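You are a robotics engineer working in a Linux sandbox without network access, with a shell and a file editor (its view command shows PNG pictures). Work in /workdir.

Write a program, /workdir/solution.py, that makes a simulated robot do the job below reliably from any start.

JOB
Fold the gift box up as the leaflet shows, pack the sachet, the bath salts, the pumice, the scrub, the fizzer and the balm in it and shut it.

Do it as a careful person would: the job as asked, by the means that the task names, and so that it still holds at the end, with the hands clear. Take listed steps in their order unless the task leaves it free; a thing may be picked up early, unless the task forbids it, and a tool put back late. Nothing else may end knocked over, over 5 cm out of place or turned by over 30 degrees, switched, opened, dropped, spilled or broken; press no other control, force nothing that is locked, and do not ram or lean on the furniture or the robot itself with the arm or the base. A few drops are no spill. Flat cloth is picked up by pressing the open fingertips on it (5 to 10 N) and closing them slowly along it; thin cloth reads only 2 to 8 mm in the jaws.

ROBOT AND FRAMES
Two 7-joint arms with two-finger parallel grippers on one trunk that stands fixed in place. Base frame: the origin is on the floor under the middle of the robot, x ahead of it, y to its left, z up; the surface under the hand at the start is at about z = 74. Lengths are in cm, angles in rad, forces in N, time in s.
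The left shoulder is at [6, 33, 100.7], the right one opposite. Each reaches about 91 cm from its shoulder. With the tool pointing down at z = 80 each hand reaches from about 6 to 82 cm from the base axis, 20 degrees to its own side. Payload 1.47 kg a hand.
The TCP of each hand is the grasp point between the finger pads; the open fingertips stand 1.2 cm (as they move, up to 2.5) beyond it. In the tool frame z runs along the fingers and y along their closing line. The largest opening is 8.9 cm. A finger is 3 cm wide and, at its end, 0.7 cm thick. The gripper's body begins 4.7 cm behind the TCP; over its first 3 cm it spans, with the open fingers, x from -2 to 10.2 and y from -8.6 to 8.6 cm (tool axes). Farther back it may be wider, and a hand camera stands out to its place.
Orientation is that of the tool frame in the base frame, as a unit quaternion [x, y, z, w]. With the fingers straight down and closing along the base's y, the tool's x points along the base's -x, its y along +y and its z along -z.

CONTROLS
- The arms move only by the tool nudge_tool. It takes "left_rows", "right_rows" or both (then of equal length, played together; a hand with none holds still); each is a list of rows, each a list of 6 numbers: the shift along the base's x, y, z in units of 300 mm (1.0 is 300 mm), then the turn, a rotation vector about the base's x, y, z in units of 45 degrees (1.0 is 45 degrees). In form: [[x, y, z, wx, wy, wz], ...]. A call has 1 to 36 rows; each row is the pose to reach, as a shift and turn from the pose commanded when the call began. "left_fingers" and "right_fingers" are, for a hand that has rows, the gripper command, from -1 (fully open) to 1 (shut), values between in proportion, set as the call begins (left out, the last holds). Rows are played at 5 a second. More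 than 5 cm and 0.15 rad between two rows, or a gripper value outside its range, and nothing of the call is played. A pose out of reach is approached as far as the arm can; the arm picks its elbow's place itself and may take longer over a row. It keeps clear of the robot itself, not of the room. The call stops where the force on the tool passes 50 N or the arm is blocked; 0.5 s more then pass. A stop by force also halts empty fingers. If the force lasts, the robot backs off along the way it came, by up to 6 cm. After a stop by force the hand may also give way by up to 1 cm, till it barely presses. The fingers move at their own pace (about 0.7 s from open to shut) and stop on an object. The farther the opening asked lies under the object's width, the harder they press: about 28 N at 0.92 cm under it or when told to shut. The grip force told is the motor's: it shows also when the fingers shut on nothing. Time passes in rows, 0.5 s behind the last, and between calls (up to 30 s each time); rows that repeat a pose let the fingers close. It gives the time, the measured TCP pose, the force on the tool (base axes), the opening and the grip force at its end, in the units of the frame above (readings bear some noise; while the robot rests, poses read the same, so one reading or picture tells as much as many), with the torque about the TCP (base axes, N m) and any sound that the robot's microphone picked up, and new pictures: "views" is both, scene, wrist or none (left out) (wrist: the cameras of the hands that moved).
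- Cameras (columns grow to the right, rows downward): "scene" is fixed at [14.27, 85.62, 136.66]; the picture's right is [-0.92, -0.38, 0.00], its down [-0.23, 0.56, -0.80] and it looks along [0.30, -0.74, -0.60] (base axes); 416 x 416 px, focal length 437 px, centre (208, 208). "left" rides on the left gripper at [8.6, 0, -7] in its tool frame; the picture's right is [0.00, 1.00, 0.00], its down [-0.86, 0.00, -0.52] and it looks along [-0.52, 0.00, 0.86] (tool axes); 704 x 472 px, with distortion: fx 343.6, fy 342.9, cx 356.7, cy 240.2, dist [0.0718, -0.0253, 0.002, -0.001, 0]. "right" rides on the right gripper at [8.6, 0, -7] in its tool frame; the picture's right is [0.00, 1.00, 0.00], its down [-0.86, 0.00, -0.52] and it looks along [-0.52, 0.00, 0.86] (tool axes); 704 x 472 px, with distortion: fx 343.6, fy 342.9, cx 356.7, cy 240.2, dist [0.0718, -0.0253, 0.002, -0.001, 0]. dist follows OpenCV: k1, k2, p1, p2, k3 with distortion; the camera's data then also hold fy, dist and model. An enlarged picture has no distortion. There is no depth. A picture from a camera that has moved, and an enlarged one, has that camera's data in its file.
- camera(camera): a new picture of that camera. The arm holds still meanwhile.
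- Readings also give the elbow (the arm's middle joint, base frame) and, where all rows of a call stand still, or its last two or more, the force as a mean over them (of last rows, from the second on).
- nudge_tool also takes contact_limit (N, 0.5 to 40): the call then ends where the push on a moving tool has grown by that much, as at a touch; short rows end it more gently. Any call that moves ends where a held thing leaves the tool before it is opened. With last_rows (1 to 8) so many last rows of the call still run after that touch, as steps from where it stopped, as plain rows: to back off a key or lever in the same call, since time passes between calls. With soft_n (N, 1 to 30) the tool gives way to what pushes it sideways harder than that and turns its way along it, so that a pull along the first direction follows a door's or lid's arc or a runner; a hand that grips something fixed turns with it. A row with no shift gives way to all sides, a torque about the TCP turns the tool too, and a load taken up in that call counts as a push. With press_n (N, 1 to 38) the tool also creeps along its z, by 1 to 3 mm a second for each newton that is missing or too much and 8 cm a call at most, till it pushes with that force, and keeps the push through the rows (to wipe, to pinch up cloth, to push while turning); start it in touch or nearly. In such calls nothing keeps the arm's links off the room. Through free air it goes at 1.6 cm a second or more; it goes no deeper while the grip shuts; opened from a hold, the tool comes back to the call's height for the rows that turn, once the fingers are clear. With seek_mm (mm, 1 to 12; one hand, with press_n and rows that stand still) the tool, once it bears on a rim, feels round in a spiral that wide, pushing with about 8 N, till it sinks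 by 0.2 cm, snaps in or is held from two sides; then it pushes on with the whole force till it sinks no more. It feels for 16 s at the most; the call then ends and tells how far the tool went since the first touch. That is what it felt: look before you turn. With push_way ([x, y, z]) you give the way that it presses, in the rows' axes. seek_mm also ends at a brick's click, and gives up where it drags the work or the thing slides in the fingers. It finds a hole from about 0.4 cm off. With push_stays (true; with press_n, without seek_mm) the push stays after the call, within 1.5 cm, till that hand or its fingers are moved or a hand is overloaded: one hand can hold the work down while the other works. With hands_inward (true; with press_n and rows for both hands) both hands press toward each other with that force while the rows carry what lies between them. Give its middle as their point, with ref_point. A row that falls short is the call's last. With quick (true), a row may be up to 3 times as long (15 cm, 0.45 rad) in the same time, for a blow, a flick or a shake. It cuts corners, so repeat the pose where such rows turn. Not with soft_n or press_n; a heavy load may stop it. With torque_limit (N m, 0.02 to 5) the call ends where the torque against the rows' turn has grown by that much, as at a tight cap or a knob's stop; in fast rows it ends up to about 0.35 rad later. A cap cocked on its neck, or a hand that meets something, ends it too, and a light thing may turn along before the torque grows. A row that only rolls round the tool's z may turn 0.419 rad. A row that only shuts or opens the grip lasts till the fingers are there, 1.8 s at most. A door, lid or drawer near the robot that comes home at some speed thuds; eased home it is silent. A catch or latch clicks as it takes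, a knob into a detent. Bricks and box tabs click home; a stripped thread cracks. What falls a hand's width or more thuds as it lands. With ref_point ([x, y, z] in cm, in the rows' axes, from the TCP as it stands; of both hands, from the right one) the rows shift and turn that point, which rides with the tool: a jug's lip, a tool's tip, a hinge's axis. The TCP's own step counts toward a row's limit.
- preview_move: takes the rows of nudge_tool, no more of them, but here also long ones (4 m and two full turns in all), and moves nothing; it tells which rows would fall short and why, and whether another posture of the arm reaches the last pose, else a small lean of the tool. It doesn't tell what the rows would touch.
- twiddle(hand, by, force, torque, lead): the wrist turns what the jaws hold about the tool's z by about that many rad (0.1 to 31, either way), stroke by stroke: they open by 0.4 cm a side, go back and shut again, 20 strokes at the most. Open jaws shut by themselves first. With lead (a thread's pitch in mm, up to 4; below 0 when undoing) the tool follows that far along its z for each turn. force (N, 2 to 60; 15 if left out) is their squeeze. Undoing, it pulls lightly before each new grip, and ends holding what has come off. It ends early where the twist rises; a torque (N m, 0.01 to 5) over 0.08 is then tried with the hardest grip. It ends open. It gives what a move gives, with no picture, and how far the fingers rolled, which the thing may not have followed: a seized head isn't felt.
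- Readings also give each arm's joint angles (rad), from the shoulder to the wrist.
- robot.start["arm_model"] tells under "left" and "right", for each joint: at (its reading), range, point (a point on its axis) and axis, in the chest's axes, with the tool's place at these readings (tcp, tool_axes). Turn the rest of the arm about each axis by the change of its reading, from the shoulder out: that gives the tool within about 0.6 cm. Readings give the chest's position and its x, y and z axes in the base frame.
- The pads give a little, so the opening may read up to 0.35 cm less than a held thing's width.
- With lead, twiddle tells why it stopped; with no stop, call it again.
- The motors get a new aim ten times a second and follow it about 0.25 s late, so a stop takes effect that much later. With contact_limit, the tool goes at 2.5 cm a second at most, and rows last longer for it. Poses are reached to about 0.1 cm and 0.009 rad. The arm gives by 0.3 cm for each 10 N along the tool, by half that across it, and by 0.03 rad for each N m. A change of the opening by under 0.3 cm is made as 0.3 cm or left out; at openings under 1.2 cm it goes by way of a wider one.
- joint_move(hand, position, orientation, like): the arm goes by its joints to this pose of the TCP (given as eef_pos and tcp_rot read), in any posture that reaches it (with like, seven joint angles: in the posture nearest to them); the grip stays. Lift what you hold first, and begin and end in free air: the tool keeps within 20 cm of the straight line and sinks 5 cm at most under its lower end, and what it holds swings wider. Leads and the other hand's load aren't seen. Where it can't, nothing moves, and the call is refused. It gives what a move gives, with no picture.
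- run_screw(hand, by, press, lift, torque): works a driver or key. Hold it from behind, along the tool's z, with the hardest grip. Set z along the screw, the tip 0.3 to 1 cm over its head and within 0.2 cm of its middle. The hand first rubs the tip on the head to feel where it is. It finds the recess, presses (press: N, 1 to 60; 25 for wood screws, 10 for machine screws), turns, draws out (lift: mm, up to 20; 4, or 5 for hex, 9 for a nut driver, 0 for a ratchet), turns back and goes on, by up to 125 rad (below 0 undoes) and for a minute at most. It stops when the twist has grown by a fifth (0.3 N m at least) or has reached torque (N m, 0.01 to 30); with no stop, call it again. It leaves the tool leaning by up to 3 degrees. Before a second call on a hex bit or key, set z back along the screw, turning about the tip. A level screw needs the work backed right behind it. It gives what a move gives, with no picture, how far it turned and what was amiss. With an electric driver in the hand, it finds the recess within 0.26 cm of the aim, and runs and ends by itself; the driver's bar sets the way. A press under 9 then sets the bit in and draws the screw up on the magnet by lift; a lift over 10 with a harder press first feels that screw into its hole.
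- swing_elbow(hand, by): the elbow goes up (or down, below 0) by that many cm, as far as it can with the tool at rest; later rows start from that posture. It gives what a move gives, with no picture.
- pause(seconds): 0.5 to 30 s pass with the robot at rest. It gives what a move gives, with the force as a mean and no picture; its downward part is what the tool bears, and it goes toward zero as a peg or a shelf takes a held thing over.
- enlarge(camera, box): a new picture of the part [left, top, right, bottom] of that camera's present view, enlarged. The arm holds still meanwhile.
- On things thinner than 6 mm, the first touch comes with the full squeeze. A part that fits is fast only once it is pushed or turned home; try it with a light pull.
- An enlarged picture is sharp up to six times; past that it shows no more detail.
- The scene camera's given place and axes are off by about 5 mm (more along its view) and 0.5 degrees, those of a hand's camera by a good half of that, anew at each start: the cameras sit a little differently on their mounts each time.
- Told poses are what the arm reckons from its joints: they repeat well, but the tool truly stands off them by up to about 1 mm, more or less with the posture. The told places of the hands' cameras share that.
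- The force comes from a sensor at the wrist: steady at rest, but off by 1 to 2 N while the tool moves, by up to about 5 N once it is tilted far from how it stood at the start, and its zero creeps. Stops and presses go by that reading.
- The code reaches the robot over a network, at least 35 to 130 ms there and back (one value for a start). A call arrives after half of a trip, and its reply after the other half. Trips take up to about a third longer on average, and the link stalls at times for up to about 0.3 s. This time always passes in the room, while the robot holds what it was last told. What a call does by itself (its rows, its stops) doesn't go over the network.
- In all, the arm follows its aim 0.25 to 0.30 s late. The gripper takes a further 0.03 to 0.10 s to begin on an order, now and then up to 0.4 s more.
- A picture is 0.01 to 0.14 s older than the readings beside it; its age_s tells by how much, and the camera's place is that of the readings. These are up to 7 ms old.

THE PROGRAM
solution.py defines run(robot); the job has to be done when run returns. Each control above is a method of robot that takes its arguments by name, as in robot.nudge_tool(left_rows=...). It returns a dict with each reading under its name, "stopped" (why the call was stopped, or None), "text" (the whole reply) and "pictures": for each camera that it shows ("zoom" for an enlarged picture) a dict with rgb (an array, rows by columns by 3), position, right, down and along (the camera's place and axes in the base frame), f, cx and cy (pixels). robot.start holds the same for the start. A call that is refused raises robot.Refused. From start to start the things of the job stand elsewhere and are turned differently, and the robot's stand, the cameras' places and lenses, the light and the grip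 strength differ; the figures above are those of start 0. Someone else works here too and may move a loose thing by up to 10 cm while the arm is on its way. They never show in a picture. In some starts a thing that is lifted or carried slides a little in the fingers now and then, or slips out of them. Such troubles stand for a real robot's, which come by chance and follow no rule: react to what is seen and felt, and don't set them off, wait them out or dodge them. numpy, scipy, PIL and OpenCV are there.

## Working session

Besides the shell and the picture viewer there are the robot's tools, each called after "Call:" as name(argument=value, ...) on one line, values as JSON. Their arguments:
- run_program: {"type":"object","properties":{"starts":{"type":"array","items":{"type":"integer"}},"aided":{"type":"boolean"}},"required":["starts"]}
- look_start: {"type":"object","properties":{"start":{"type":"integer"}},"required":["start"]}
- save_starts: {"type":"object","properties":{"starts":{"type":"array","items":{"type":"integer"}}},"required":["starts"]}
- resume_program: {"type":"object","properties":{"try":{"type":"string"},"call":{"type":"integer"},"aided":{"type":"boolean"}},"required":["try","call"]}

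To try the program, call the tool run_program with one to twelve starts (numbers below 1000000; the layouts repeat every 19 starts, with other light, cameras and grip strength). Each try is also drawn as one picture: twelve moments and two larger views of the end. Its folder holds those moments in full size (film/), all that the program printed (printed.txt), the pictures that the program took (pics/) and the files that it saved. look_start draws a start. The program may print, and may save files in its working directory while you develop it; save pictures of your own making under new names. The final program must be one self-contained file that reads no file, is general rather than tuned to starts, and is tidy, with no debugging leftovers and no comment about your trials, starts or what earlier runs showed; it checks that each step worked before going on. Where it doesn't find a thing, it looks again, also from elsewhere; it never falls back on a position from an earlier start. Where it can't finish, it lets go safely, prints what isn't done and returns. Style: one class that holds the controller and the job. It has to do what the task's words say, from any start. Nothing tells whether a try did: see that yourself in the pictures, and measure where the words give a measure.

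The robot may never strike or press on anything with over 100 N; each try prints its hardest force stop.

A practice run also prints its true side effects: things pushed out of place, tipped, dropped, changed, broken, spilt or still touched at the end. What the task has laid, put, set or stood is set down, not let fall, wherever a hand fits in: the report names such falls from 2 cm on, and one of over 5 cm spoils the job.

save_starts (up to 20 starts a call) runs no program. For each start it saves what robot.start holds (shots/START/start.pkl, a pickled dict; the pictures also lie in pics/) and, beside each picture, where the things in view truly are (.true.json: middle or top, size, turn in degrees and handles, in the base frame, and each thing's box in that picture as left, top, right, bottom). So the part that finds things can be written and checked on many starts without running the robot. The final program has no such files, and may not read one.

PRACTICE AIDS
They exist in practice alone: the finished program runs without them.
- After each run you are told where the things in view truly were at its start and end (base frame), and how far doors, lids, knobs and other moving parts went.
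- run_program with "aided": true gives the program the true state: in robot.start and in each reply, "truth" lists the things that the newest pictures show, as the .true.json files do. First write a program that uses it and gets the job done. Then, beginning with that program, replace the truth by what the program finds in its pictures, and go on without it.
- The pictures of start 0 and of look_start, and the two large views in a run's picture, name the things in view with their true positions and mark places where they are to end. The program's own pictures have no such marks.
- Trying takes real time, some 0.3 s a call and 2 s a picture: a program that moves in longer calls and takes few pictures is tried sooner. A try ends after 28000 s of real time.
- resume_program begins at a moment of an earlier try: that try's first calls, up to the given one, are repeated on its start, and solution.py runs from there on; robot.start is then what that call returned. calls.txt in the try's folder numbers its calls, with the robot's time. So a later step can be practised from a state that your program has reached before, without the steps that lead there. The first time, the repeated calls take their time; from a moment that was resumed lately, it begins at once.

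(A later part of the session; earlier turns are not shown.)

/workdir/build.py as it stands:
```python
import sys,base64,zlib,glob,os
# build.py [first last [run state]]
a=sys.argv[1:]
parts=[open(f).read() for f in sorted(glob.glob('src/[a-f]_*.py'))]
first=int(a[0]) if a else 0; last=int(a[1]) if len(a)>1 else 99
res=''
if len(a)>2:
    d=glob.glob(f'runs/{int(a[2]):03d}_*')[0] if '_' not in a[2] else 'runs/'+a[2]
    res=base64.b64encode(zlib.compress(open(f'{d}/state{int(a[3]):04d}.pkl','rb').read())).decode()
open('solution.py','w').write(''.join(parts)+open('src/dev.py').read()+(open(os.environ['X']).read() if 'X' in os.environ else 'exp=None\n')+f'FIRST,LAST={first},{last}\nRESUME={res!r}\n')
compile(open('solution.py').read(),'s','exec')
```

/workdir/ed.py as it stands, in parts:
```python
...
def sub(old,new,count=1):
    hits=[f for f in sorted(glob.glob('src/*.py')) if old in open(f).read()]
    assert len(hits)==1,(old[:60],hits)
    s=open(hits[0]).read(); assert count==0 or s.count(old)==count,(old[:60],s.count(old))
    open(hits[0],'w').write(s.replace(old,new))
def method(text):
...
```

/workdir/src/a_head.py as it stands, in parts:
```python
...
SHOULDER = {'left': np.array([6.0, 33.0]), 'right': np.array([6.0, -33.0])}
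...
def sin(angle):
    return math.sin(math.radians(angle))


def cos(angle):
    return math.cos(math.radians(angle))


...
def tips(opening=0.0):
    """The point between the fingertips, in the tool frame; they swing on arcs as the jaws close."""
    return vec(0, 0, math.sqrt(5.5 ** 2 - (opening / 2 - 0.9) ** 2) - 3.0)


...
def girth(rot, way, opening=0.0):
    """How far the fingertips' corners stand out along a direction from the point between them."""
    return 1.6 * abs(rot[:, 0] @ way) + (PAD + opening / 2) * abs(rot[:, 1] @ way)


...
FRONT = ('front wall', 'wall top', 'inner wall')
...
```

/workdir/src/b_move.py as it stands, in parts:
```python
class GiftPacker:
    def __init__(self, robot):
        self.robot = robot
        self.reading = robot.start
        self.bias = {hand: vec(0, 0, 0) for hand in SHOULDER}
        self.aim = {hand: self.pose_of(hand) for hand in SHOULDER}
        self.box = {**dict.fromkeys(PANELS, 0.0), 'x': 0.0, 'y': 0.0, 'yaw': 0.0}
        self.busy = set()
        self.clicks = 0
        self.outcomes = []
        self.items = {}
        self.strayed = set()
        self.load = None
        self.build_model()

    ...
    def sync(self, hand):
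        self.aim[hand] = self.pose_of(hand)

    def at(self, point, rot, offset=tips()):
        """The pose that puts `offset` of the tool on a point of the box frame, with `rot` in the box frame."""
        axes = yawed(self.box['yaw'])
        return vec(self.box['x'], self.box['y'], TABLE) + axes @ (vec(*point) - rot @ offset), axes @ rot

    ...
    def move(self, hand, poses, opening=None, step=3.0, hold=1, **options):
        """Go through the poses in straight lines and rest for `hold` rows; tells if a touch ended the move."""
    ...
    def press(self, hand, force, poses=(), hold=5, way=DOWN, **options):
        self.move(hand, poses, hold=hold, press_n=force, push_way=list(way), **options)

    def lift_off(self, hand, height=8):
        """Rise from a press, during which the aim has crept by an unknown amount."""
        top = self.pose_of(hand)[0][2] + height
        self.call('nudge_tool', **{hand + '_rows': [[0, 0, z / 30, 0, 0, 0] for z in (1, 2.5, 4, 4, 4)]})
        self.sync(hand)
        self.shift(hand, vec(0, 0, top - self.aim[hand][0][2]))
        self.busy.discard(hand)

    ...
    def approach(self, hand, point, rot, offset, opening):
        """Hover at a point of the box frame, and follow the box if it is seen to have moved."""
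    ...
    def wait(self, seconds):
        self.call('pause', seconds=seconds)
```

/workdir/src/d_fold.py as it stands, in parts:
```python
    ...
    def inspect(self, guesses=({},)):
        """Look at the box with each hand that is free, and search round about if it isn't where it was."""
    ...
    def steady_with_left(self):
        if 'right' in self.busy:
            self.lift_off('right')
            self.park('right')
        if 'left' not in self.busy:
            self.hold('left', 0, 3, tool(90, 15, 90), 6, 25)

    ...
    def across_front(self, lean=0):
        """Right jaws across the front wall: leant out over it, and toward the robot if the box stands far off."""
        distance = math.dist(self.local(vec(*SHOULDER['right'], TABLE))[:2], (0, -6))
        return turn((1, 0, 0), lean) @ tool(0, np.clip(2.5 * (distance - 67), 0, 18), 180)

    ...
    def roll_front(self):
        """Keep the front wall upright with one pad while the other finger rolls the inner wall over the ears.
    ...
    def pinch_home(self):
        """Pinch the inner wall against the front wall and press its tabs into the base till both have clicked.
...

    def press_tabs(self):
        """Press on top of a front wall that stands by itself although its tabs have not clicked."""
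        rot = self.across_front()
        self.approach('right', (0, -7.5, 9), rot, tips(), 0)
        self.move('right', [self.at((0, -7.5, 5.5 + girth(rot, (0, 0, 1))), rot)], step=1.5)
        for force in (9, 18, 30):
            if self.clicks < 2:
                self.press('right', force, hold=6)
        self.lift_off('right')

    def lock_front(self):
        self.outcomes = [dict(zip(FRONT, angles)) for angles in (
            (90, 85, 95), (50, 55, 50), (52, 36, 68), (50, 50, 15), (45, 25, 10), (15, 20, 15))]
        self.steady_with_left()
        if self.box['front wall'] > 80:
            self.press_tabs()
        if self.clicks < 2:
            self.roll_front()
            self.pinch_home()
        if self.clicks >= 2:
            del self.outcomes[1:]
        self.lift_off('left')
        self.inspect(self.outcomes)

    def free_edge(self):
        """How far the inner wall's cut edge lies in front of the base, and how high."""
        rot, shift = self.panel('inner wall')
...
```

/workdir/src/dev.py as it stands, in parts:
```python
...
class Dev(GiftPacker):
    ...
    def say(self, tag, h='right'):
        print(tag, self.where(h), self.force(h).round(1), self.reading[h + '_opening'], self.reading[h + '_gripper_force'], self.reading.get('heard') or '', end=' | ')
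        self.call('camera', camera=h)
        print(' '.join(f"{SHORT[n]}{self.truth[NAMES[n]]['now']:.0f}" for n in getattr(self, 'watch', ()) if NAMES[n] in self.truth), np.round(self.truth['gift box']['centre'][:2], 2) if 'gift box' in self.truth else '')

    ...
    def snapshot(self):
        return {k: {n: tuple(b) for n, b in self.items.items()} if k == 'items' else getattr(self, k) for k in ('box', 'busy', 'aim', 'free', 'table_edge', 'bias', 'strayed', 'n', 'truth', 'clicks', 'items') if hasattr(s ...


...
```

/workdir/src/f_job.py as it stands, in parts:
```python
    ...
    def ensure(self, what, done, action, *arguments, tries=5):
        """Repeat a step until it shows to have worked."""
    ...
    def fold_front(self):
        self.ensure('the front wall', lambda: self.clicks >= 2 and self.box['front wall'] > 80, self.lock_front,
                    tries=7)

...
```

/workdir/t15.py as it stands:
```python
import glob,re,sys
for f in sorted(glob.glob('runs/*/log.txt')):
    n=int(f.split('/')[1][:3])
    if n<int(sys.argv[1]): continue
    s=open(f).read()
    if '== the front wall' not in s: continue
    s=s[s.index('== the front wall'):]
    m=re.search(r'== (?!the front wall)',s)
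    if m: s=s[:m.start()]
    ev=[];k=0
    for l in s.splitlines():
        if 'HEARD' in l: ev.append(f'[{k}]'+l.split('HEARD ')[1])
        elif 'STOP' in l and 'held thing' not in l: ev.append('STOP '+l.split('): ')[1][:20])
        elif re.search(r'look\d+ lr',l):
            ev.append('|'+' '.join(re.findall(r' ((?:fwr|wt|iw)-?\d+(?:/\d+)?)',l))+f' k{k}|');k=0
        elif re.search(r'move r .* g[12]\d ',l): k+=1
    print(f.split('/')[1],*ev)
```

```bash
cd /workdir && cat > e11.py <<'E'
from ed import *
method('''
    def press_tabs(self):
        """Press on top of the standing front wall, which drives the inner wall's tabs all the way into the base."""
        rot = self.across_front()
        self.approach('right', (0, -7.5, 9), rot, tips(), 0)
        self.move('right', [self.at((0, -7.5, 5.5 + girth(rot, (0, 0, 1))), rot)], step=1.5)
        for force in (9, 18, 30):
            self.press('right', force, hold=6)
        self.tabs_home = self.clicks >= 2
        self.lift_off('right')

    def lock_front(self):
        """Press the front wall home if it stands; if that doesn't do, roll it up and over the ears."""
        self.outcomes = [dict(zip(FRONT, angles)) for angles in (
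            (90, 88, 92), (50, 55, 50), (52, 36, 68), (50, 50, 15), (45, 25, 10), (15, 20, 15))]
        self.steady_with_left()
        if self.box['front wall'] > 80:
            self.press_tabs()
        if self.clicks < 2:
            self.roll_front()
            self.pinch_home()
        if self.clicks >= 2:
            del self.outcomes[1:]
        self.lift_off('left')
        self.inspect(self.outcomes)
''')
sub("""        self.ensure('the front wall', lambda: self.clicks >= 2 and self.box['front wall'] > 80, self.lock_front,
                    tries=7)""",
"""        self.ensure('the front wall', lambda: self.tabs_home and self.box['front wall'] > 80, self.lock_front, tries=8)""")
sub("""        self.clicks = 0
""","""        self.clicks = 0
        self.tabs_home = False
""")
sub("'truth', 'clicks', 'items')","'truth', 'clicks', 'tabs_home', 'items')")
E
python3 e11.py; cat src/e_pack.py
```

```text
    # Packing

    def blobs(self, picture, name, centre, span):
        """Patches of an item's tint and outline within `span` of a place, the most distinct first.

        An item that has strayed may have come to stand on its edge, and then shows narrower.
        """
        item, cell = ITEMS[name], 0.15
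        least = vec(-0.9, 1.3 - item.width if name in self.strayed else -0.9)
        steps = np.arange(-span, span, cell)
        x, y = np.meshgrid(centre[0] + steps, centre[1] + steps)
        rays = self.project(picture, self.box, np.dstack([x, y, np.full_like(x, TABLE + 2)]))
        rgb = np.nan_to_num(self.sample(picture, picture['rgb'], rays)) + 8
        tints = np.log(rgb[..., ::2] / rgb[..., 1:2])
        distance = cv2.medianBlur(np.float32(np.linalg.norm(tints - item.tint, axis=2) + (rgb.max(2) < 45)), 5)
        disc, groups = cv2.getStructuringElement(cv2.MORPH_ELLIPSE, (7, 7)), []
        for limit in np.geomspace(0.04, 0.8, 36):
            mask = cv2.morphologyEx(np.uint8(distance < limit), cv2.MORPH_OPEN, disc)
            for outline in cv2.findContours(mask, cv2.RETR_LIST, cv2.CHAIN_APPROX_SIMPLE)[0]:
                middle, sides, heading = cv2.minAreaRect(outline)
                excess = cell * vec(max(sides), min(sides)) - (item.length, item.width)
                area = -cv2.contourArea(outline, oriented=True)
                if any(excess < least) or excess.max() > 1.4 or area < 0.68 * sides[0] * sides[1]:
                    continue
                inside = cv2.fillPoly(np.zeros_like(mask), [outline], 1) > 0
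                tint = np.median(tints[inside], axis=0)
                if min(ITEMS.values(), key=lambda other: math.dist(other.tint, tint)).tint != item.tint:
                    continue
                blob = Blob(vec(*centre[:2]) - span + cell * vec(*middle), heading + 90 * (sides[0] < sides[1]),
                            np.median(rgb[inside].max(1)), excess[1] < -0.9)
                if blob.brightness < 68 or blob.place[0] < self.table_edge:
                    continue
                group = next((group for group in groups if group[0].on_edge == blob.on_edge
                              and math.dist(group[0].place, blob.place) < 1.5), None)
                if group:
                    group.append(blob)
                else:
                    groups.append([blob])
        return [group[len(group) // 2] for group in sorted(groups, key=len, reverse=True) if len(group) > 1]

    def packed(self, name):
        """Whether an item lies in the box, clear of where the wings and the flap come down."""
        if name not in self.items:
            return False
        x, y, _ = np.transpose([self.local(vec(*point, TABLE)) for point in self.outline(name)])
        return abs(x).max() < 7.9 and -6.5 < y.min() and y.max() < 8.5

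    def outline(self, name):
        (length, width, _, _), blob = ITEMS[name], self.items[name]
        ring = vec(*((cos(a), sin(a)) for a in range(0, 360, 15)))
        shape = ring if length == width else ring / abs(ring).max(1, keepdims=True)
        return blob.place + shape * (length / 2, width / 2) @ yawed(-blob.heading)[:2, :2]

    def sight(self, picture, name, centre, span):
        """Note where a picture shows an item, if need be on its edge; of the grey ones, the pumice is the darker."""
        def near(blob, other, distance):
            return other in self.items and math.dist(blob.place, self.items[other].place) < distance

        twins = [other for other in ITEMS if other != name and ITEMS[other].tint == ITEMS[name].tint]
        found = self.blobs(picture, name, centre, span)
        blobs = [blob for blob in found if not blob.on_edge]
        blobs = [blob for blob in blobs if near(blob, name, 1.5)][:1] or blobs[:1 + len(twins)]
        if len(blobs) > 1 and not any(map(self.packed, [name] + twins)):
            blobs.sort(key=lambda blob: blob.brightness, reverse=name == 'scrub')
            self.items[twins[0]] = blobs[1]
        blobs += [blob for blob in found if blob.on_edge and (name not in self.items or near(blob, name, 3.5))]
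        blobs = [blob for blob in blobs if not any(near(blob, twin, 2.5) for twin in twins)]
        if blobs:
            self.items[name] = blobs[0]
        return bool(blobs)

    def find_items(self, names):
        """Look round from one place after another till two sightings of each item agree; gives those left unsure."""
        x, y = self.box['x'], self.box['y']
        table = [(x + 4, -14, 42), (x + 14, -16, 36), (x - 8, -18, 34), (x, -2, 30)]
        box = [(x - 2, y - 4, 30), (x + 4, y - 8, 27)]
        for view in box + table if any(map(self.packed, names)) else table[:2] + box + table[2:]:
            rot = tool(15, np.clip(view[0] - 25, 10, 33), 195)
            self.travel('right', (vec(*view) + (0, 0, TABLE) - rot @ LENS, rot), 20, OPEN)
            picture, before = self.shoot('right'), dict(self.items)
            names = [name for name in names if not self.sight(picture, name, view, 30) or name not in before
                     or self.items[name].on_edge or math.dist(before[name].place, self.items[name].place) > 1.5]
            if not names:
                break
        return names

    def spy(self, name):
        """Look for an item from where the hand hovers over it, and from beside there in case of glare."""
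        start, rot = self.aim['right']
        for offset in ((0, 0, 0), (-6, 0, 2), (0, 6, 2)):
            self.move('right', [(start + offset, rot)])
            if self.sight(self.shoot('right'), name, self.items[name].place, 14):
                return True
        return False

    def room(self, name, place, azimuth, half):
        """How far a rectangle with these half sides, laid at a place, keeps from the card and the other items."""
        card = self.rims(self.frames(self.box), self.rim_panel > 0)[:, :2]
        points = np.vstack([card] + [self.outline(other) for other in self.items if other != name])
        return (abs((points - place) @ yawed(azimuth)[:2, :2]) - half).max(1).min()

    def free_slot(self, name, crosswise):
        """The place nearest to an item's slot that leaves room for it and for the fingers."""
        length, width, _, slot = ITEMS[name]
        fingers = (length / 2 + 1.6, 1.6) if crosswise else (1.6, width / 2 + 1.6)

        def cost(point):
            place = self.at((*point, 0), tool(0))[0][:2]
            room = min(self.room(name, place, self.box['yaw'], half) for half in (fingers, (length / 2, width / 2)))
            return math.dist(point, slot) - 30 * min(room, 0.3)

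        across, along = (middle + 0.4 * np.arange(-28, 29) for middle in slot)
        return min(((x, y) for x in across[abs(across) + length / 2 < 7.4] for y in along[abs(along) < 3.7]), key=cost)

    def plan_grip(self, name):
        """The grip's azimuth, whether it spans the item's length, and its lean for taking and for setting down.

        The wrist has to pass in front of the shoulder, so room on the wall's side of it does not count.
        """
        (length, width, _, slot), (place, heading, _, on_edge) = ITEMS[name], self.items[name]
        x, y = place - SHOULDER['right']
        radial = math.degrees(math.atan2(y, x))
        target = self.at((*slot, 0), tool(0))[0][:2]
        grips = [(radial + extra, False) for extra in range(-40, 81, 10)]
        if length > width or on_edge:
            grips = [(radial + wrap(heading + extra - radial), extra % 180 > 0)
                     for extra in range(0, 360, 180 if on_edge else 90)]

        def strain(point, azimuth, lean):
            wrist = point - 27 * sin(lean) * vec(cos(azimuth), sin(azimuth)) - SHOULDER['right']
            return max(2 * (30 - np.linalg.norm(wrist.clip(0))), 3 * (np.linalg.norm(wrist) - 69), 0)

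        def cost(plan):
            azimuth, crosswise, lean, last_lean = plan
            twist = abs(azimuth - np.clip(azimuth, max(radial - 60, -20), radial + 90))
            room = self.room(name, place, azimuth, (1.6, (length if crosswise else width) / 2 + 2.5))
            return (strain(place, azimuth, lean) + strain(target, self.box['yaw'] + 90 * crosswise, last_lean)
                    + twist / 5 - 3 * min(room, 0.5) + 0.5 * crosswise + (last_lean - lean) / 4
                    + abs(lean) / 30 + abs(azimuth - radial - 10) / 200)

        return min(((*grip, lean, lean + tilt) for grip in grips for lean in range(-15, 31, 3) for tilt in (0, 6, 12)),
                   key=cost)

    def hover(self, name):
        """Go over an item, and follow it if it has moved; gives the plan of the grip."""
        for _ in range(4):
            if name not in self.items:
                self.strayed.add(name)
                self.find_items([name])
                if name not in self.items:
                    raise RuntimeError('it is not in sight')
            (azimuth, crosswise, lean, last_lean), before = self.plan_grip(name), self.items[name]
            span = ITEMS[name].length if crosswise else ITEMS[name].width
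            rot = tool(azimuth, lean, azimuth + 180)
            self.travel('right', (vec(*before.place, TABLE + 12) - 2 * rot[:, 2], rot), 14, span + 2.4)
            if not self.spy(name):
                del self.items[name]
                continue
            place, heading, _, on_edge = self.items[name]
            if ITEMS[name].length > ITEMS[name].width or on_edge:
                azimuth += wrap(heading - before.heading, 180)
            if math.dist(place, before.place) < 1.2 and on_edge == before.on_edge:
                return azimuth, crosswise, lean, last_lean
        raise RuntimeError('it does not keep its place')

    def topple(self, name, rot):
        """Push an item that stands on its edge over onto its face, away from the table's near edge."""
        (place, heading, _, _), way = self.items[name], rot[:, 1] * math.copysign(1, rot[0, 1])
        top = vec(*place, TABLE + ITEMS[name].width - 0.8 + 1.6 * abs(rot[2, 0])) - rot @ tips()
        self.move('right', [(top - 2.8 * way + (0, 0, 3), rot)], 0, hold=3)
        self.move('right', [(top + distance * way, rot) for distance in (-2.8, 1.2)], contact_limit=6)
        self.shift('right', vec(0, 0, 6))
        self.items[name] = Blob(place + 2.5 * way[:2], heading)

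    def take(self, name, rot, span):
        low = vec(*self.items[name].place, TABLE + 1 + 1.6 * abs(rot[2, 0])) - rot @ tips(span)
        self.move('right', [(low + (0, 0, height), rot) for height in (8, 3)], step=2, hold=0)
        if self.move('right', [(low, rot)], contact_limit=6, hold=2) and self.gap('right', (low, rot)) > 0.6:
            raise RuntimeError('a finger has landed on something')
        for squeeze in (0.4, 0.8, 1.2):
            self.jaws('right', span - squeeze)
            if self.reading['right_gripper_force'] > 8:
                self.load = name
                return
        raise RuntimeError('the jaws have missed it')

    def set_down(self):
        """Lower what the right hand holds till it touches, and let go of it."""
        place, rot = self.aim['right']
        lowest = (place + rot @ tips(self.reading['right_opening']))[2] - 1.6 * abs(rot[2, 0])
        self.shift('right', vec(0, 0, TABLE + 0.45 - lowest), contact_limit=4)
        self.load = None
        self.jaws('right', self.reading['right_opening'] + 0.9)
        self.shift('right', -8 * rot[:, 2], step=1.5)

    def pack(self, name):
        """Carry an item, as low as it can go, to a free place in the box."""
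        azimuth, crosswise, lean, last_lean = self.hover(name)
        rot = tool(azimuth, lean, azimuth + 180)
        if self.items[name].on_edge:
            return self.packed(name) or self.topple(name, rot)
        self.take(name, rot, ITEMS[name].length if crosswise else ITEMS[name].width)
        rot = tool(90 * crosswise, last_lean, 90 * crosswise + 180)
        offset = tips(self.reading['right_opening']) + (0, 0, 1.6 * abs(sin(lean)))
        del self.items[name]
        height = 4.3 if self.where('right')[1] < -12 else 7
        self.shift('right', vec(0, 0, height - 1), step=1.5)
        self.glide('right', self.at((0, -14, height), rot, offset), step=2)
        for _ in range(3):
            self.move('right', [self.at((0, -14, 7), rot, offset)], step=1.5)
            before = self.at((0, -14, 7), rot, offset)
            if not self.look('right') and not self.look('left'):
                self.busy.add('right')
                self.inspect()
                self.busy.discard('right')
            if math.dist(before[0], self.at((0, -14, 7), rot, offset)[0]) < 2:
                break
        x, y = self.free_slot(name, crosswise)
        self.move('right', [self.at(point, rot, offset) for point in ((x, y, 7), (x, y, 3.3))], step=1.5)
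        if self.reading['right_gripper_force'] < 2:
            raise RuntimeError('it has slipped out of the fingers')
        place, rot = self.pose_of('right')
        self.set_down()
        self.items[name] = Blob((place + rot @ offset)[:2], self.box['yaw'])
        self.shift('right', vec(0, 0, 4))
        self.spy(name)

    # Shutting

    def sweep_lid(self):
        """Push the lid up and over with the left fingers, and keep it pressed forward near its crease."""
        rot, edge = tool(90, 22, 90), tips() - (1.6, 0, 0)
        self.approach('right', (0, -13, 9), self.across_front(55), tips(), 0)
        self.move('right', [self.outer_pad(y, 3.5, 55, 0) for y in (-11, -8.75)], step=1.5)
        self.busy.add('right')
        self.travel('left', self.at((0, 28, 3), rot, edge), self.clearance('left') + 3, 0)
        self.move('left', [self.at(point, rot, edge) for point in ((0, 19, 3.5), (0, 15, 6.3))], step=1.2, hold=0)
        self.move('left', [self.at((0, 5.8, 6.3), rot, edge)], step=0.5)
        self.busy.add('left')
        self.press('left', 9, hold=4)
        self.press('left', 16, push_stays=True)

    def shut_lid(self):
        """Bring the lid down under one finger while the other curls the flap in behind the front wall."""
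        def pose(lid, inset, lean, above=0):
            rot, (spin, shift) = self.across_front(lean + lid - 90), self.panel('lid', back_wall=90, lid=lid)
            return self.at(spin @ (0, 28.3 - inset, -above) + shift, rot, fingertip(rot, (0, 1, 0), 3.4))

        self.outcomes = [dict(zip(LID, angles)) for angles in (
            (89, 91, 85), (88, 82, 85), (85, 85, 55), (70, 70, 55), (55, 50, 55), (40, 35, 55), (25, 20, 55))]
        self.sweep_lid()
        rot = self.across_front(55)
        self.move('right', [self.at((0, -16, 7), rot), self.at((0, -16, 14), rot), pose(62, 0, 42, 2)], 3.4)
        self.move('right', [pose(70, 0.5, 42), pose(70, 3.3, 42), pose(78, 3.3, 42)], step=0.4)
        self.move('right', [pose(78, 3.1, lean) for lean in (35, 28, 21, 14)] + [
            pose(lid, 2.8, lean) for lid, lean in ((81, 10), (84, 10), (87, 5), (89, 0), (90, 0))], step=0.4, hold=2)
        self.press('right', 12, hold=6)
        for hand in SHOULDER:
            self.lift_off(hand)
        self.inspect(self.outcomes)

    def is_shut(self):
        """The lid can lie level only with its flap inside the front wall."""
        return self.box['back wall'] + self.box['lid'] > 176
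```

```bash
cd /workdir && python3 build.py 0 8
```

```text
(no output)
```

Call:
run_program(starts=[438,410], aided=true)

```text
start 438: the program ran to its end; ended at 1179 s after 748 calls; force stops 0; side effects: none; picture: runs/117_start438/film.png
truly, at the start (base frame, cm): gift box middle [67.9, 23.4, 74.1], turned 38.0 degrees; sachet middle [58.6, -13.4, 75.6], turned 65.0 degrees; gift box inside top [67.8, 23.6, 74.3], turned 38.0 degrees; bath salts middle [78.1, -14.5, 75.7], turned 56.0 degrees; pumice middle [66.2, -17.9, 75.5], turned 61.0 degrees; scrub middle [74.0, -22.0, 75.6], turned 53.0 degrees; fizzer middle [62.8, -5.8, 75.6], turned 61.0 degrees; balm middle [70.5, -10.2, 75.4], turned 71.0 degrees; gift box left back ear middle [51.9, 24.2, 74.1], turned to 0.0 degrees (shut 90.0, open 0.0); gift box left side middle [58.4, 16.0, 74.1], turned to 0.0 degrees (shut 90.0, open 0.0); gift box left lid wing middle [46.2, 33.0, 74.1], turned to 0.0 degrees (shut 90.0, open 0.0); gift box back wall middle [61.3, 31.7, 74.1], turned to -0.0 degrees (shut 90.0, open 0.0); gift box lid middle [55.1, 39.6, 74.1], turned to -0.0 degrees (shut 90.0, open 0.0); gift box left front ear middle [65.1, 7.5, 74.1], turned to -0.0 degrees (shut 90.0, open 0.0); gift box front wall middle [74.4, 15.1, 74.1], turned to -0.0 degrees (shut 90.0, open 0.0); gift box lid flap middle [49.2, 47.2, 74.1], turned to 0.0 degrees (shut 90.0, open 0.0)
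truly, at the end (base frame, cm): gift box middle [58.4, 13.6, 74.1], turned 0.0 degrees; gift box inside top [58.4, 13.8, 74.3], turned 0.0 degrees; gift box wall top middle [58.4, 5.8, 79.0], turned to 88.7 degrees (shut 90.0, open 0.0); gift box right front ear middle [65.1, 5.7, 76.6], turned to 89.6 degrees (shut 90.0, open 0.0); gift box front wall middle [58.4, 5.4, 76.6], turned to 89.4 degrees (shut 90.0, open 0.0); gift box lid flap middle [58.4, 6.6, 76.9], turned to 87.1 degrees (shut 90.0, open 0.0); gift box inner wall middle [58.4, 6.1, 76.6], turned to 90.5 degrees (shut 90.0, open 0.0); pink toiletry tray middle [68.3, -14.0, 74.6], turned 61.0 degrees; gift box lid middle [58.4, 14.3, 78.9], turned to 92.5 degrees (shut 90.0, open 0.0); gift box right lid wing middle [67.3, 13.9, 77.1], turned to 100.7 degrees (shut 90.0, open 0.0); gift box right side middle [68.1, 13.6, 76.6], turned to 89.2 degrees (shut 90.0, open 0.0); gift box left lid wing middle [49.6, 14.0, 77.1], turned to 100.9 degrees (shut 90.0, open 0.0); gift box left side middle [48.7, 13.7, 76.6], turned to 89.3 degrees (shut 90.0, open 0.0); gift box right back ear middle [65.4, 21.4, 76.6], turned to 89.4 degrees (shut 90.0, open 0.0); gift box back wall middle [58.5, 21.9, 76.6], turned to 87.8 degrees (shut 90.0, open 0.0); gift box leaflet middle [99.3, 15.0, 87.3], turned -90.0 degrees
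truly, parts that move: gift box left back ear turns from 90 (shut) to 0 (open) degrees: 0 at the start, -36 to 146.4 on the way, 89.4 at the end; gift box left side turns from 90 (shut) to 0 (open) degrees: 0 at the start, 0 to 148.5 on the way, 89.3 at the end; gift box left lid wing turns from 90 (shut) to 0 (open) degrees: 0 at the start, 0 to 172 on the way, 100.9 at the end; gift box back wall turns from 90 (shut) to 0 (open) degrees: -0 at the start, -0 to 90.6 on the way, 87.8 at the end; gift box lid turns from 90 (shut) to 0 (open) degrees: -0 at the start, -0 to 92.5 on the way, 92.5 at the end; gift box left front ear turns from 90 (shut) to 0 (open) degrees: -0 at the start, -36 to 148.7 on the way, 89.6 at the end; gift box front wall turns from 90 (shut) to 0 (open) degrees: -0 at the start, -0 to 90.6 on the way, 89.4 at the end; gift box lid flap turns from 90 (shut) to 0 (open) degrees: 0 at the start, -18.2 to 108.8 on the way, 87.1 at the end
packing the balm: the jaws have missed it
done 748 1179.2

start 410: the program ran to its end; ended at 1443 s after 902 calls; force stops 0; side effects: none; picture: runs/117_start410/film.png
truly, at the start (base frame, cm): gift box middle [38.5, 17.1, 74.1], turned 4.0 degrees; sachet middle [57.0, -16.2, 75.6], turned -91.0 degrees; gift box inside top [38.5, 17.2, 74.3], turned 4.0 degrees; bath salts middle [38.7, -23.1, 75.7], turned -100.0 degrees; pumice middle [48.2, -15.2, 75.5], turned -95.0 degrees; scrub middle [39.5, -14.5, 75.6], turned -103.0 degrees; fizzer middle [56.2, -24.8, 75.6], turned -95.0 degrees; balm middle [47.4, -24.0, 75.4], turned -85.0 degrees; gift box leaflet middle [65.5, 15.9, 87.3], turned -98.0 degrees; pink toiletry tray middle [47.8, -19.6, 74.6], turned -95.0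 degrees; gift box right front ear middle [51.2, 7.1, 74.1], turned to -0.0 degrees (shut 90.0, open 0.0); gift box right side middle [50.5, 17.9, 74.1], turned to 0.0 degrees (shut 90.0, open 0.0); gift box front wall middle [39.2, 6.5, 74.1], turned to -0.0 degrees (shut 90.0, open 0.0); gift box wall top middle [39.4, 3.8, 74.1], turned to -0.0 degrees (shut 90.0, open 0.0); gift box inner wall middle [39.5, 1.1, 74.1], turned to 0.0 degrees (shut 90.0, open 0.0); gift box right back ear middle [49.8, 28.4, 74.1], turned to 0.0 degrees (shut 90.0, open 0.0)
truly, at the end (base frame, cm): gift box middle [38.2, 19.5, 74.1], turned 0.0 degrees; gift box inside top [38.2, 19.7, 74.3], turned 0.0 degrees; gift box wall top middle [38.2, 11.7, 79.0], turned to 84.2 degrees (shut 90.0, open 0.0); gift box right front ear middle [44.9, 11.6, 76.6], turned to 89.6 degrees (shut 90.0, open 0.0); gift box front wall middle [38.2, 11.3, 76.6], turned to 89.4 degrees (shut 90.0, open 0.0); gift box lid flap middle [38.2, 12.4, 76.9], turned to 88.6 degrees (shut 90.0, open 0.0); gift box inner wall middle [38.2, 12.0, 76.7], turned to 94.9 degrees (shut 90.0, open 0.0); gift box lid middle [38.2, 20.1, 78.9], turned to 91.4 degrees (shut 90.0, open 0.0); gift box right lid wing middle [47.1, 19.8, 77.1], turned to 100.7 degrees (shut 90.0, open 0.0); gift box right side middle [47.9, 19.5, 76.6], turned to 89.2 degrees (shut 90.0, open 0.0); gift box leaflet middle [65.5, 15.9, 87.3], turned -98.0 degrees; pink toiletry tray middle [47.8, -19.6, 74.6], turned -95.0 degrees; gift box left lid wing middle [29.4, 19.9, 77.1], turned to 101.2 degrees (shut 90.0, open 0.0); gift box left side middle [28.6, 19.6, 76.6], turned to 91.0 degrees (shut 90.0, open 0.0); gift box right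 back ear middle [45.2, 27.3, 76.6], turned to 89.5 degrees (shut 90.0, open 0.0); gift box back wall middle [38.3, 27.7, 76.6], turned to 88.9 degrees (shut 90.0, open 0.0)
truly, parts that move: gift box right front ear turns from 90 (shut) to 0 (open) degrees: -0 at the start, -27.9 to 144.2 on the way, 89.6 at the end; gift box right side turns from 90 (shut) to 0 (open) degrees: 0 at the start, 0 to 146.7 on the way, 89.2 at the end; gift box front wall turns from 90 (shut) to 0 (open) degrees: -0 at the start, -0 to 91 on the way, 89.4 at the end; gift box wall top turns from 90 (shut) to 0 (open) degrees: -0 at the start, -0 to 89.2 on the way, 84.2 at the end; gift box inner wall turns from 90 (shut) to 0 (open) degrees: 0 at the start, 0 to 123.5 on the way, 94.9 at the end; gift box right back ear turns from 90 (shut) to 0 (open) degrees: 0 at the start, -27.9 to 144.3 on the way, 89.5 at the end; gift box lid turns from 90 (shut) to 0 (open) degrees: 0 at the start, 0 to 91.4 on the way, 91.4 at the end; gift box back wall turns from 90 (shut) to 0 (open) degrees: -0 at the start, -0 to 90.6 on the way, 88.9 at the end
done 902 1442.3
```

```bash
cd /workdir && python3 t15.py 117; for s in 438 410; do grep -B4 "press_tabs" runs/117_start$s/log.txt | cut -c1-90; grep "== the .*wing\|== the flap" runs/117_start$s/log.txt;  grep "look" runs/117_start$s/log.txt | grep -o "^[0-9]* \|[nf]wg[0-9/]*" | tr '\n' ' ' | sed -E 's/([0-9]+  )+([0-9]+  [nf])/\2/g' | cut -c1-400; echo; done
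```

```text
117_start410 |fwr53 wt41/36 iw63/70 k23| |fwr54 wt38 iw68/71 k31| |fwr53 wt41 iw69 k31| [25]click, click |fwr90 wt88/79 iw92/100 k27| |fwr89 wt88 iw92 k16|
117_start438 [15]click, click |fwr89 wt88/80 iw92/99 k17| |fwr89 wt88/91 iw92/88 k10|
402 t630    . move r [-0.05 -7.53  5.91] [ 0.4 -0.3 -0.7] 0.0 g21 [-1.7 -1.3  1.9  1.2  1.
403 t632    . move r [-0.08 -7.42  5.48] [-1.2 -1.5  6.2] 0.0 g20 [-1.7 -1.3  1.9  1.2  1.
404 t634    . move r [-0.06 -7.39  5.43] [-5.6 -3.6 16.3] 0.0 g20 [-1.7 -1.3  1.9  1.2  1.
405 t635    . move r [-0.07 -7.4   5.36] [-8.3 -5.7 27.2] 0.0 g19 [-1.7 -1.3  1.9  1.2  1.
406 t637    . press_tabs r [-0.06 -7.5   7.03] [ 0.3 -0.5 -0.5] 0.0 g21 [-1.7 -1.3  1.9  1
462 t730 == the far wing
476 t760 == the far wing
496 t794 == the near wing
510 t825 == the near wing
527 t853 == the flap
476  fwg78 493  fwg99/101 496  fwg99 510  nwg79 fwg99 527  nwg102 fwg100 541  nwg102 fwg100 573  nwg102 fwg100 594  nwg102 fwg100 615  nwg102 fwg100 637  nwg102 fwg100 657  nwg102 fwg100 689  nwg103 fwg101 707  nwg103 fwg101 724  nwg101 fwg100 748  nwg101 fwg100 

580 t918    . move r [-0.01 -7.55  5.48] [ 0.3 -0.5  0.4] 0.0 g20 [-1.1 -1.1  1.8  1.8  1.
581 t920    . move r [ 0.08 -7.42  5.19] [-1.7 -1.3  7.3] 0.0 g20 [-1.1 -1.1  1.8  1.8  1.
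582 t922    . move r [ 0.09 -7.4   5.17] [-3.9 -2.7 16.4] 0.0 g20 [-1.1 -1.1  1.8  1.8  1.
583 t924    . move r [ 0.08 -7.38  5.07] [-7.8 -6.2 27.8] 0.0 g20 [-1.2 -1.1  1.8  1.8  1.
584 t925    . press_tabs r [ 0.05 -7.55  7.39] [ 0.1 -0.4  0.3] 0.0 g20 [-1.1 -1.1  1.7  1
634 t1007 == the far wing
648 t1037 == the far wing
668 t1070 == the near wing
682 t1100 == the near wing
702 t1133 == the flap
648  fwg77/79 665  fwg99 668  fwg99 682  nwg79 fwg99 699  nwg101 fwg99 702  nwg101 fwg99 716  nwg101 fwg100 745  nwg101 fwg100 768  nwg101 fwg100 790  nwg101 fwg100 811  nwg101 fwg100 833  nwg101 fwg100 855  nwg101 fwg100 878  nwg102 fwg100 902  nwg102 fwg100 
```

```bash
cd /workdir && sed -n '/== the front wall/,/== moving/p' runs/117_start410/log.txt | sed -E 's/(g[0-9]+) \[.*$/\1/' | grep -B4 "crease_top" | cut -c1-100;  sed -n '/== the front wall/,/== moving/p' runs/117_start410/log.txt | grep "look\|==" | cut -c1-120; grep bias runs/117_start410/log.txt
```

```text
361 t576    . move r [ 0.15 -8.03  5.21] [ -5.9 -13.1  15.6] 0.0 g20
362 t583    . move r [ 0.19 -7.94  5.14] [-11.6 -16.8  34.1] 0.0 g20
363 t590    . move r [ 0.21 -7.92  5.13] [-11.8 -16.9  35. ] 0.0 g20
364 t597    . move r [ 0.29 -7.85  5.12] [-11.4 -21.6  35. ] 0.0 g20
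365 t598    . crease_top r [ 0.05 -7.31  7.3 ] [-0.1 -0.4 -0.1] 0.0 g21
--
438 t696    . move r [ 0.11 -7.98  5.22] [ -5.6 -12.9  15.3] 0.0 g21
439 t703    . move r [ 0.14 -7.85  5.14] [-11.5 -16.3  34. ] 0.0 g20
440 t710    . move r [ 0.16 -7.83  5.13] [-10.9 -16.2  34.9] 0.0 g22
441 t717    . move r [ 0.26 -7.75  5.14] [-11.1 -20.8  35. ] 0.0 g21
442 t718    . crease_top r [-0.02 -7.29  7.24] [ 0.2 -0.5  0.2] 0.0 g21
--
515 t817    . move r [ 0.12 -7.87  5.25] [ -3.4 -10.8  13.4] 0.0 g20
516 t824    . move r [ 0.17 -7.8   5.14] [-10.7 -15.8  34.1] 0.0 g20
517 t830    . move r [ 0.2  -7.78  5.11] [-10.4 -15.3  34.9] 0.0 g20
518 t837    . move r [ 0.25 -7.67  5.07] [-10.5 -19.9  35. ] 0.0 g21
519 t839    . crease_top r [-0.04 -7.24  7.14] [ 0.3 -0.8  0.2] 0.0 g20
282 t455 == the front wall
286 t459 look28 r 49/60 36.43 20.20 -2.4 e(-0.1 0.1 -0.4) nw93 nfe87 nbe87 fw87 ffe82 fbe84
294 t475 look29 r 48/62 36.46 20.30 -2.2 e(-0.0 0.0 -0.2) wt13/5 iw14/20 nw93 nfe87 nbe87 fw87 ffe82 fbe84
341 t547 look30 lr 438/452 36.42 20.18 -2.5 e(-0.1 -0.0 -0.5) fwr53 wt41/36 iw63/70 nw93 nfe88 nbe87 fw87 ffe82/85 fbe84
345 t553 look31 l 140/156 36.39 20.21 -2.4 e(-0.1 0.0 -0.4) fwr53 wt42/36 iw63/70 nw92 nfe88 nbe87 fw87 ffe82/85 fbe83
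353 t563 look32 r 55/105 36.41 20.22 -2.9 e(-0.2 0.0 -0.9) fwr52 wt42/36 iw63/70 nw93 nfe88 nbe87 fw88 ffe82/85 fbe83
357 t567 look33 r 154/189 36.39 20.27 -2.5 e(-0.2 0.1 -0.5) fwr53 wt42/36 iw63/70 nw92 nfe88 nbe87 fw87 ffe82/85 fbe83
371 t604 look34 r 68/119 36.64 20.27 -2.8 e(-0.2 -0.0 -0.8) fwr52 wt42/37 iw63/60 nw93 nfe88 nbe87 fw88 ffe82/85 fbe83
375 t608 look35 r 134/170 36.66 20.35 -2.4 e(-0.1 0.1 -0.4) fwr53 wt42/37 iw63/60 nw92 nfe88 nbe87 fw87 ffe82/85 fbe83
418 t667 look36 lr 437/450 36.78 20.20 -2.8 e(-0.1 0.0 0.2) fwr54 wt38 iw68/71 nw92 nfe88 nbe87 fw87 ffe82/85 fbe83
422 t674 look37 l 149/159 36.83 20.27 -2.6 e(-0.1 0.1 0.4) fwr53 wt38 iw68/71 nw92 nfe88 nbe87 fw87 ffe82/85 fbe84
430 t684 look38 r 59/104 36.85 20.10 -3.0 e(-0.1 -0.1 0.0) fwr53 wt38 iw68/71 nw92 nfe88 nbe87 fw88 ffe82/85 fbe84
434 t687 look39 r 153/188 36.77 20.23 -2.8 e(-0.2 0.0 0.2) fwr53 wt39 iw68/71 nw92 nfe88 nbe87 fw87 ffe82/85 fbe84
448 t724 look40 r 74/124 37.02 20.23 -2.9 e(-0.2 -0.1 0.1) fwr53 wt38/42 iw68/59 nw93 nfe88 nbe87 fw88 ffe82/85 fbe84
452 t728 look41 r 135/170 36.99 20.36 -2.7 e(-0.2 0.1 0.3) fwr53 wt39/42 iw68/59 nw92 nfe88 nbe87 fw87 ffe82/85 fbe84
495 t787 look42 lr 437/452 37.14 20.21 -3.1 e(-0.2 0.0 -0.1) fwr53 wt41 iw69 nw92 nfe88 nbe87 fw87 ffe82/85 fbe84
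499 t794 look43 l 147/159 37.16 20.25 -2.8 e(-0.1 0.1 0.2) fwr53 wt42 iw69 nw92 nfe88 nbe87 fw87 ffe82/85 fbe84
507 t804 look44 r 57/105 37.20 20.19 -3.3 e(-0.1 -0.0 -0.3) fwr53 wt42 iw69 nw92 nfe88 nbe87 fw88 ffe82/85 fbe84
511 t808 look45 r 153/188 37.13 20.24 -3.0 e(-0.2 0.0 0.0) fwr53 wt42 iw69 nw92 nfe88 nbe87 fw87 ffe82/85 fbe84
525 t844 look46 r 81/126 37.44 20.25 -3.1 e(-0.1 -0.1 -0.1) fwr53 wt43/50 iw70/62 nw92 nfe88 nbe87 fw88 ffe82/85 fbe84
561 t894 look47 lr 376/395 37.42 20.16 -3.5 e(-0.2 -0.0 -0.5) fwr90 wt88/79 iw92/100 nw92 nfe88 nbe87 fw88 ffe82/90 fbe8
565 t900 look48 l 109/110 37.43 20.17 -3.3 e(-0.2 -0.0 -0.3) fwr91 wt88/79 iw92/100 nw92 nfe88 nbe86 fw88 ffe82/90 fbe83
572 t908 look49 r 27/51 37.30 20.15 -3.5 e(-0.3 -0.1 -0.5) fwr90 wt88/79 iw92/100 nw91 nfe88 nbe86 fw88 ffe82/90 fbe83
576 t912 look50 r 144/190 37.43 20.29 -3.4 e(-0.2 0.1 -0.4) fwr91 wt88/79 iw92/100 nw92 nfe88 nbe86 fw88 ffe82/90 fbe83
595 t937 look51 lr 388/407 37.48 20.19 -3.5 e(-0.1 -0.0 -0.5) fwr89 wt88 iw92 nw92 nfe88 nbe87 fw88 ffe82/90 fbe84
595 t937 == moving the box within reach
64 t83 bias -0.03 0.27
```

```bash
cd /workdir && cat > x.py <<'E'
def exp(j):
    for h in SHOULDER: j.sync(h)
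    j.busy=set(); j.inspect([dict(zip(FRONT,(52,36,68)))]); j.watch=FRONT
    j.steady_with_left()
    def pose(y, z, lean):
        return j.at((0, y, z), j.across_front(lean))
    first = j.box['front wall'] - 20
    j.approach('right', (0, -14, 10), j.across_front(45), tips(), 0)
    j.move('right', [pose(-14, 5.2 * sin(first), 45)] + [pose(-8.2 - 5.2 * cos(a), 0.05 + 5.2 * sin(a), 45) for a in np.linspace(first, 70, 5)], step=1); j.say('70'); print()
    for p in ((-8.8,5.6,45),(-8.2,5.9,35),(-7.7,5.9,20),(-7.2,5.8,10),(-7.0,5.7,0)):
        j.move('right',[pose(*p)],step=0.5); j.say(str(p)); print()
    for f in (12,25,35):
        j.press('right',f,hold=8); j.say(f'press{f}'); print()
    j.press('right',35,hold=35); j.say('held'); j.lift_off('right'); j.wait(3); j.say('off')
E
X=x.py python3 build.py 0 0 117_start410 282
```

```text
(no output)
```

Call:
resume_program(try="117_start410", call=341, aided=true)

```text
start 410: the program ran to its end; ended at 607 s after 47 calls; force stops 0; side effects: gift box is still touched; picture: runs/118_start410/film.png
truly, at the start (base frame, cm): gift box middle [38.5, 17.1, 74.1], turned 4.0 degrees; sachet middle [57.0, -16.2, 75.6], turned -91.0 degrees; gift box inside top [38.5, 17.2, 74.3], turned 4.0 degrees; bath salts middle [38.7, -23.1, 75.7], turned -100.0 degrees; pumice middle [48.2, -15.2, 75.5], turned -95.0 degrees; scrub middle [39.5, -14.5, 75.6], turned -103.0 degrees; fizzer middle [56.2, -24.8, 75.6], turned -95.0 degrees; balm middle [47.4, -24.0, 75.4], turned -85.0 degrees; gift box leaflet middle [65.5, 15.9, 87.3], turned -98.0 degrees; pink toiletry tray middle [47.8, -19.6, 74.6], turned -95.0 degrees; gift box right front ear middle [51.2, 7.1, 74.1], turned to -0.0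 degrees (shut 90.0, open 0.0); gift box right side middle [50.5, 17.9, 74.1], turned to 0.0 degrees (shut 90.0, open 0.0); gift box front wall middle [39.2, 6.5, 74.1], turned to -0.0 degrees (shut 90.0, open 0.0); gift box wall top middle [39.4, 3.8, 74.1], turned to -0.0 degrees (shut 90.0, open 0.0); gift box inner wall middle [39.5, 1.1, 74.1], turned to 0.0 degrees (shut 90.0, open 0.0); gift box right back ear middle [49.8, 28.4, 74.1], turned to 0.0 degrees (shut 90.0, open 0.0)
truly, at the end (base frame, cm): gift box middle [36.7, 20.2, 74.1], turned -3.0 degrees; sachet middle [57.0, -16.2, 75.6], turned -91.0 degrees; gift box inside top [36.7, 20.4, 74.3], turned -3.0 degrees; bath salts middle [38.7, -23.1, 75.7], turned -100.0 degrees; pumice middle [48.2, -15.2, 75.5], turned -95.0 degrees; scrub middle [39.5, -14.5, 75.6], turned -103.0 degrees; fizzer middle [56.2, -24.8, 75.6], turned -95.0 degrees; balm middle [47.4, -24.0, 75.4], turned -85.0 degrees; gift box back wall middle [37.2, 30.8, 74.1], turned to 0.0 degrees (shut 90.0, open 0.0); gift box left back ear middle [30.2, 28.5, 76.5], turned to 87.1 degrees (shut 90.0, open 0.0); gift box right back ear middle [44.2, 27.9, 76.7], turned to 84.7 degrees (shut 90.0, open 0.0); gift box inner wall middle [36.3, 11.3, 79.5], turned to 70.4 degrees (shut 90.0, open 0.0); gift box left side middle [27.2, 20.6, 76.6], turned to 91.9 degrees (shut 90.0, open 0.0); gift box right side middle [46.5, 19.7, 76.6], turned to 87.3 degrees (shut 90.0, open 0.0); gift box wall top middle [36.2, 9.1, 78.3], turned to 35.5 degrees (shut 90.0, open 0.0); gift box left front ear middle [29.7, 12.6, 76.5], turned to 88.8 degrees (shut 90.0, open 0.0)
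truly, parts that move: gift box right front ear turns from 90 (shut) to 0 (open) degrees: -0 at the start, -27.9 to 144.2 on the way, 85.3 at the end; gift box right side turns from 90 (shut) to 0 (open) degrees: 0 at the start, 0 to 146.7 on the way, 87.3 at the end; gift box front wall turns from 90 (shut) to 0 (open) degrees: -0 at the start, -0 to 90.7 on the way, 52.2 at the end; gift box wall top turns from 90 (shut) to 0 (open) degrees: -0 at the start, -0 to 62.7 on the way, 35.5 at the end; gift box inner wall turns from 90 (shut) to 0 (open) degrees: 0 at the start, 0 to 123.5 on the way, 70.4 at the end; gift box right back ear turns from 90 (shut) to 0 (open) degrees: 0 at the start, -27.9 to 144.3 on the way, 84.7 at the end; gift box lid turns from 90 (shut) to 0 (open) degrees: 0 at the start, 0 to 0 on the way, -0 at the end; gift box back wall turns from 90 (shut) to 0 (open) degrees: -0 at the start, -0 to -0 on the way, 0 at the end
70 [ -0.02 -10.     5.01] [ 1.9 -5.5  1.7] 0.0 20.0  | fwr71 wt36 iw70 [36.6 20.2]

(-8.8, 5.6, 45) [-0.09 -8.82  5.61] [ 1.8 -4.6 -0.3] 0.0 21.0  | fwr79 wt36 iw70 [36.6 20.2]

(-8.2, 5.9, 35) [-0.06 -8.17  5.92] [ 1.3 -2.9 -0.3] 0.0 21.3  | fwr60 wt36 iw70 [36.6 20.2]

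(-7.7, 5.9, 20) [-0.04 -7.68  5.88] [ 0.6 -2.5  0.3] 0.0 20.8  | fwr55 wt36 iw73 [36.6 20.2]

(-7.2, 5.8, 10) [-0.11 -7.24  5.75] [-0.3 -1.4  0.5] 0.0 20.1  | fwr55 wt37 iw75 [36.6 20.2]

(-7.0, 5.7, 0) [-0.08 -6.97  5.77] [ 0.  -0.7 -0.1] 0.0 20.7  | fwr55 wt38 iw77 [36.6 20.2]

press12 [-0.04 -6.73  5.08] [-2.3  0.1  8.4] 0.0 21.4  | fwr56 wt38 iw84 [36.7 20.2]

press25 [-0.02 -6.63  5.04] [-7.5 -3.6 23.5] 0.0 20.5  | fwr58 wt37 iw85 [36.7 20.2]

press35 [-0.02 -6.5   4.99] [-10.6  -4.6  33.7] 0.0 20.9  | fwr59 wt35 iw87 [36.7 20.2]

held [ 0.   -6.33  4.96] [-9.4 -2.2 34.8] 0.0 21.2  | fwr61 wt35 iw87 [36.7 20.2]
off [-0.06 -6.94 12.94] [-0.1 -0.4 -0.2] 0.0 20.1  | fwr52 wt36 iw70 [36.7 20.2]
done 329 606.4
```

```bash
cd /workdir && cat > x.py <<'E'
def exp(j):
    for h in SHOULDER: j.sync(h)
    j.busy=set(); j.inspect([dict(zip(FRONT,(52,36,68)))]); j.watch=FRONT
    j.steady_with_left()
    def pose(y, z, lean):
        return j.at((0, y, z), j.across_front(lean))
    first = j.box['front wall'] - 20
    j.approach('right', (0, -14, 10), j.across_front(45), tips(), 0); print(j.box['y'])
    j.move('right', [pose(-14, 5.2 * sin(first), 45)] + [pose(-8.2 - 5.2 * cos(a), 0.05 + 5.2 * sin(a), 45) for a in np.linspace(first, 90, 7)], step=1); j.say('90')
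    for p in ((-7.85,5.15,30),(-7.6,4.85,15),(-7.5,4.6,0),(-7.4,4.5,-8),(-7.3,4.4,-14)):
        j.move('right',[pose(*p)],step=0.5); j.say(str(p))
    j.press('right',35,hold=35); j.say('held'); j.lift_off('right'); j.wait(3); j.say('off')
E
X=x.py python3 build.py 0 0 117_start410 282
```

```text
(no output)
```

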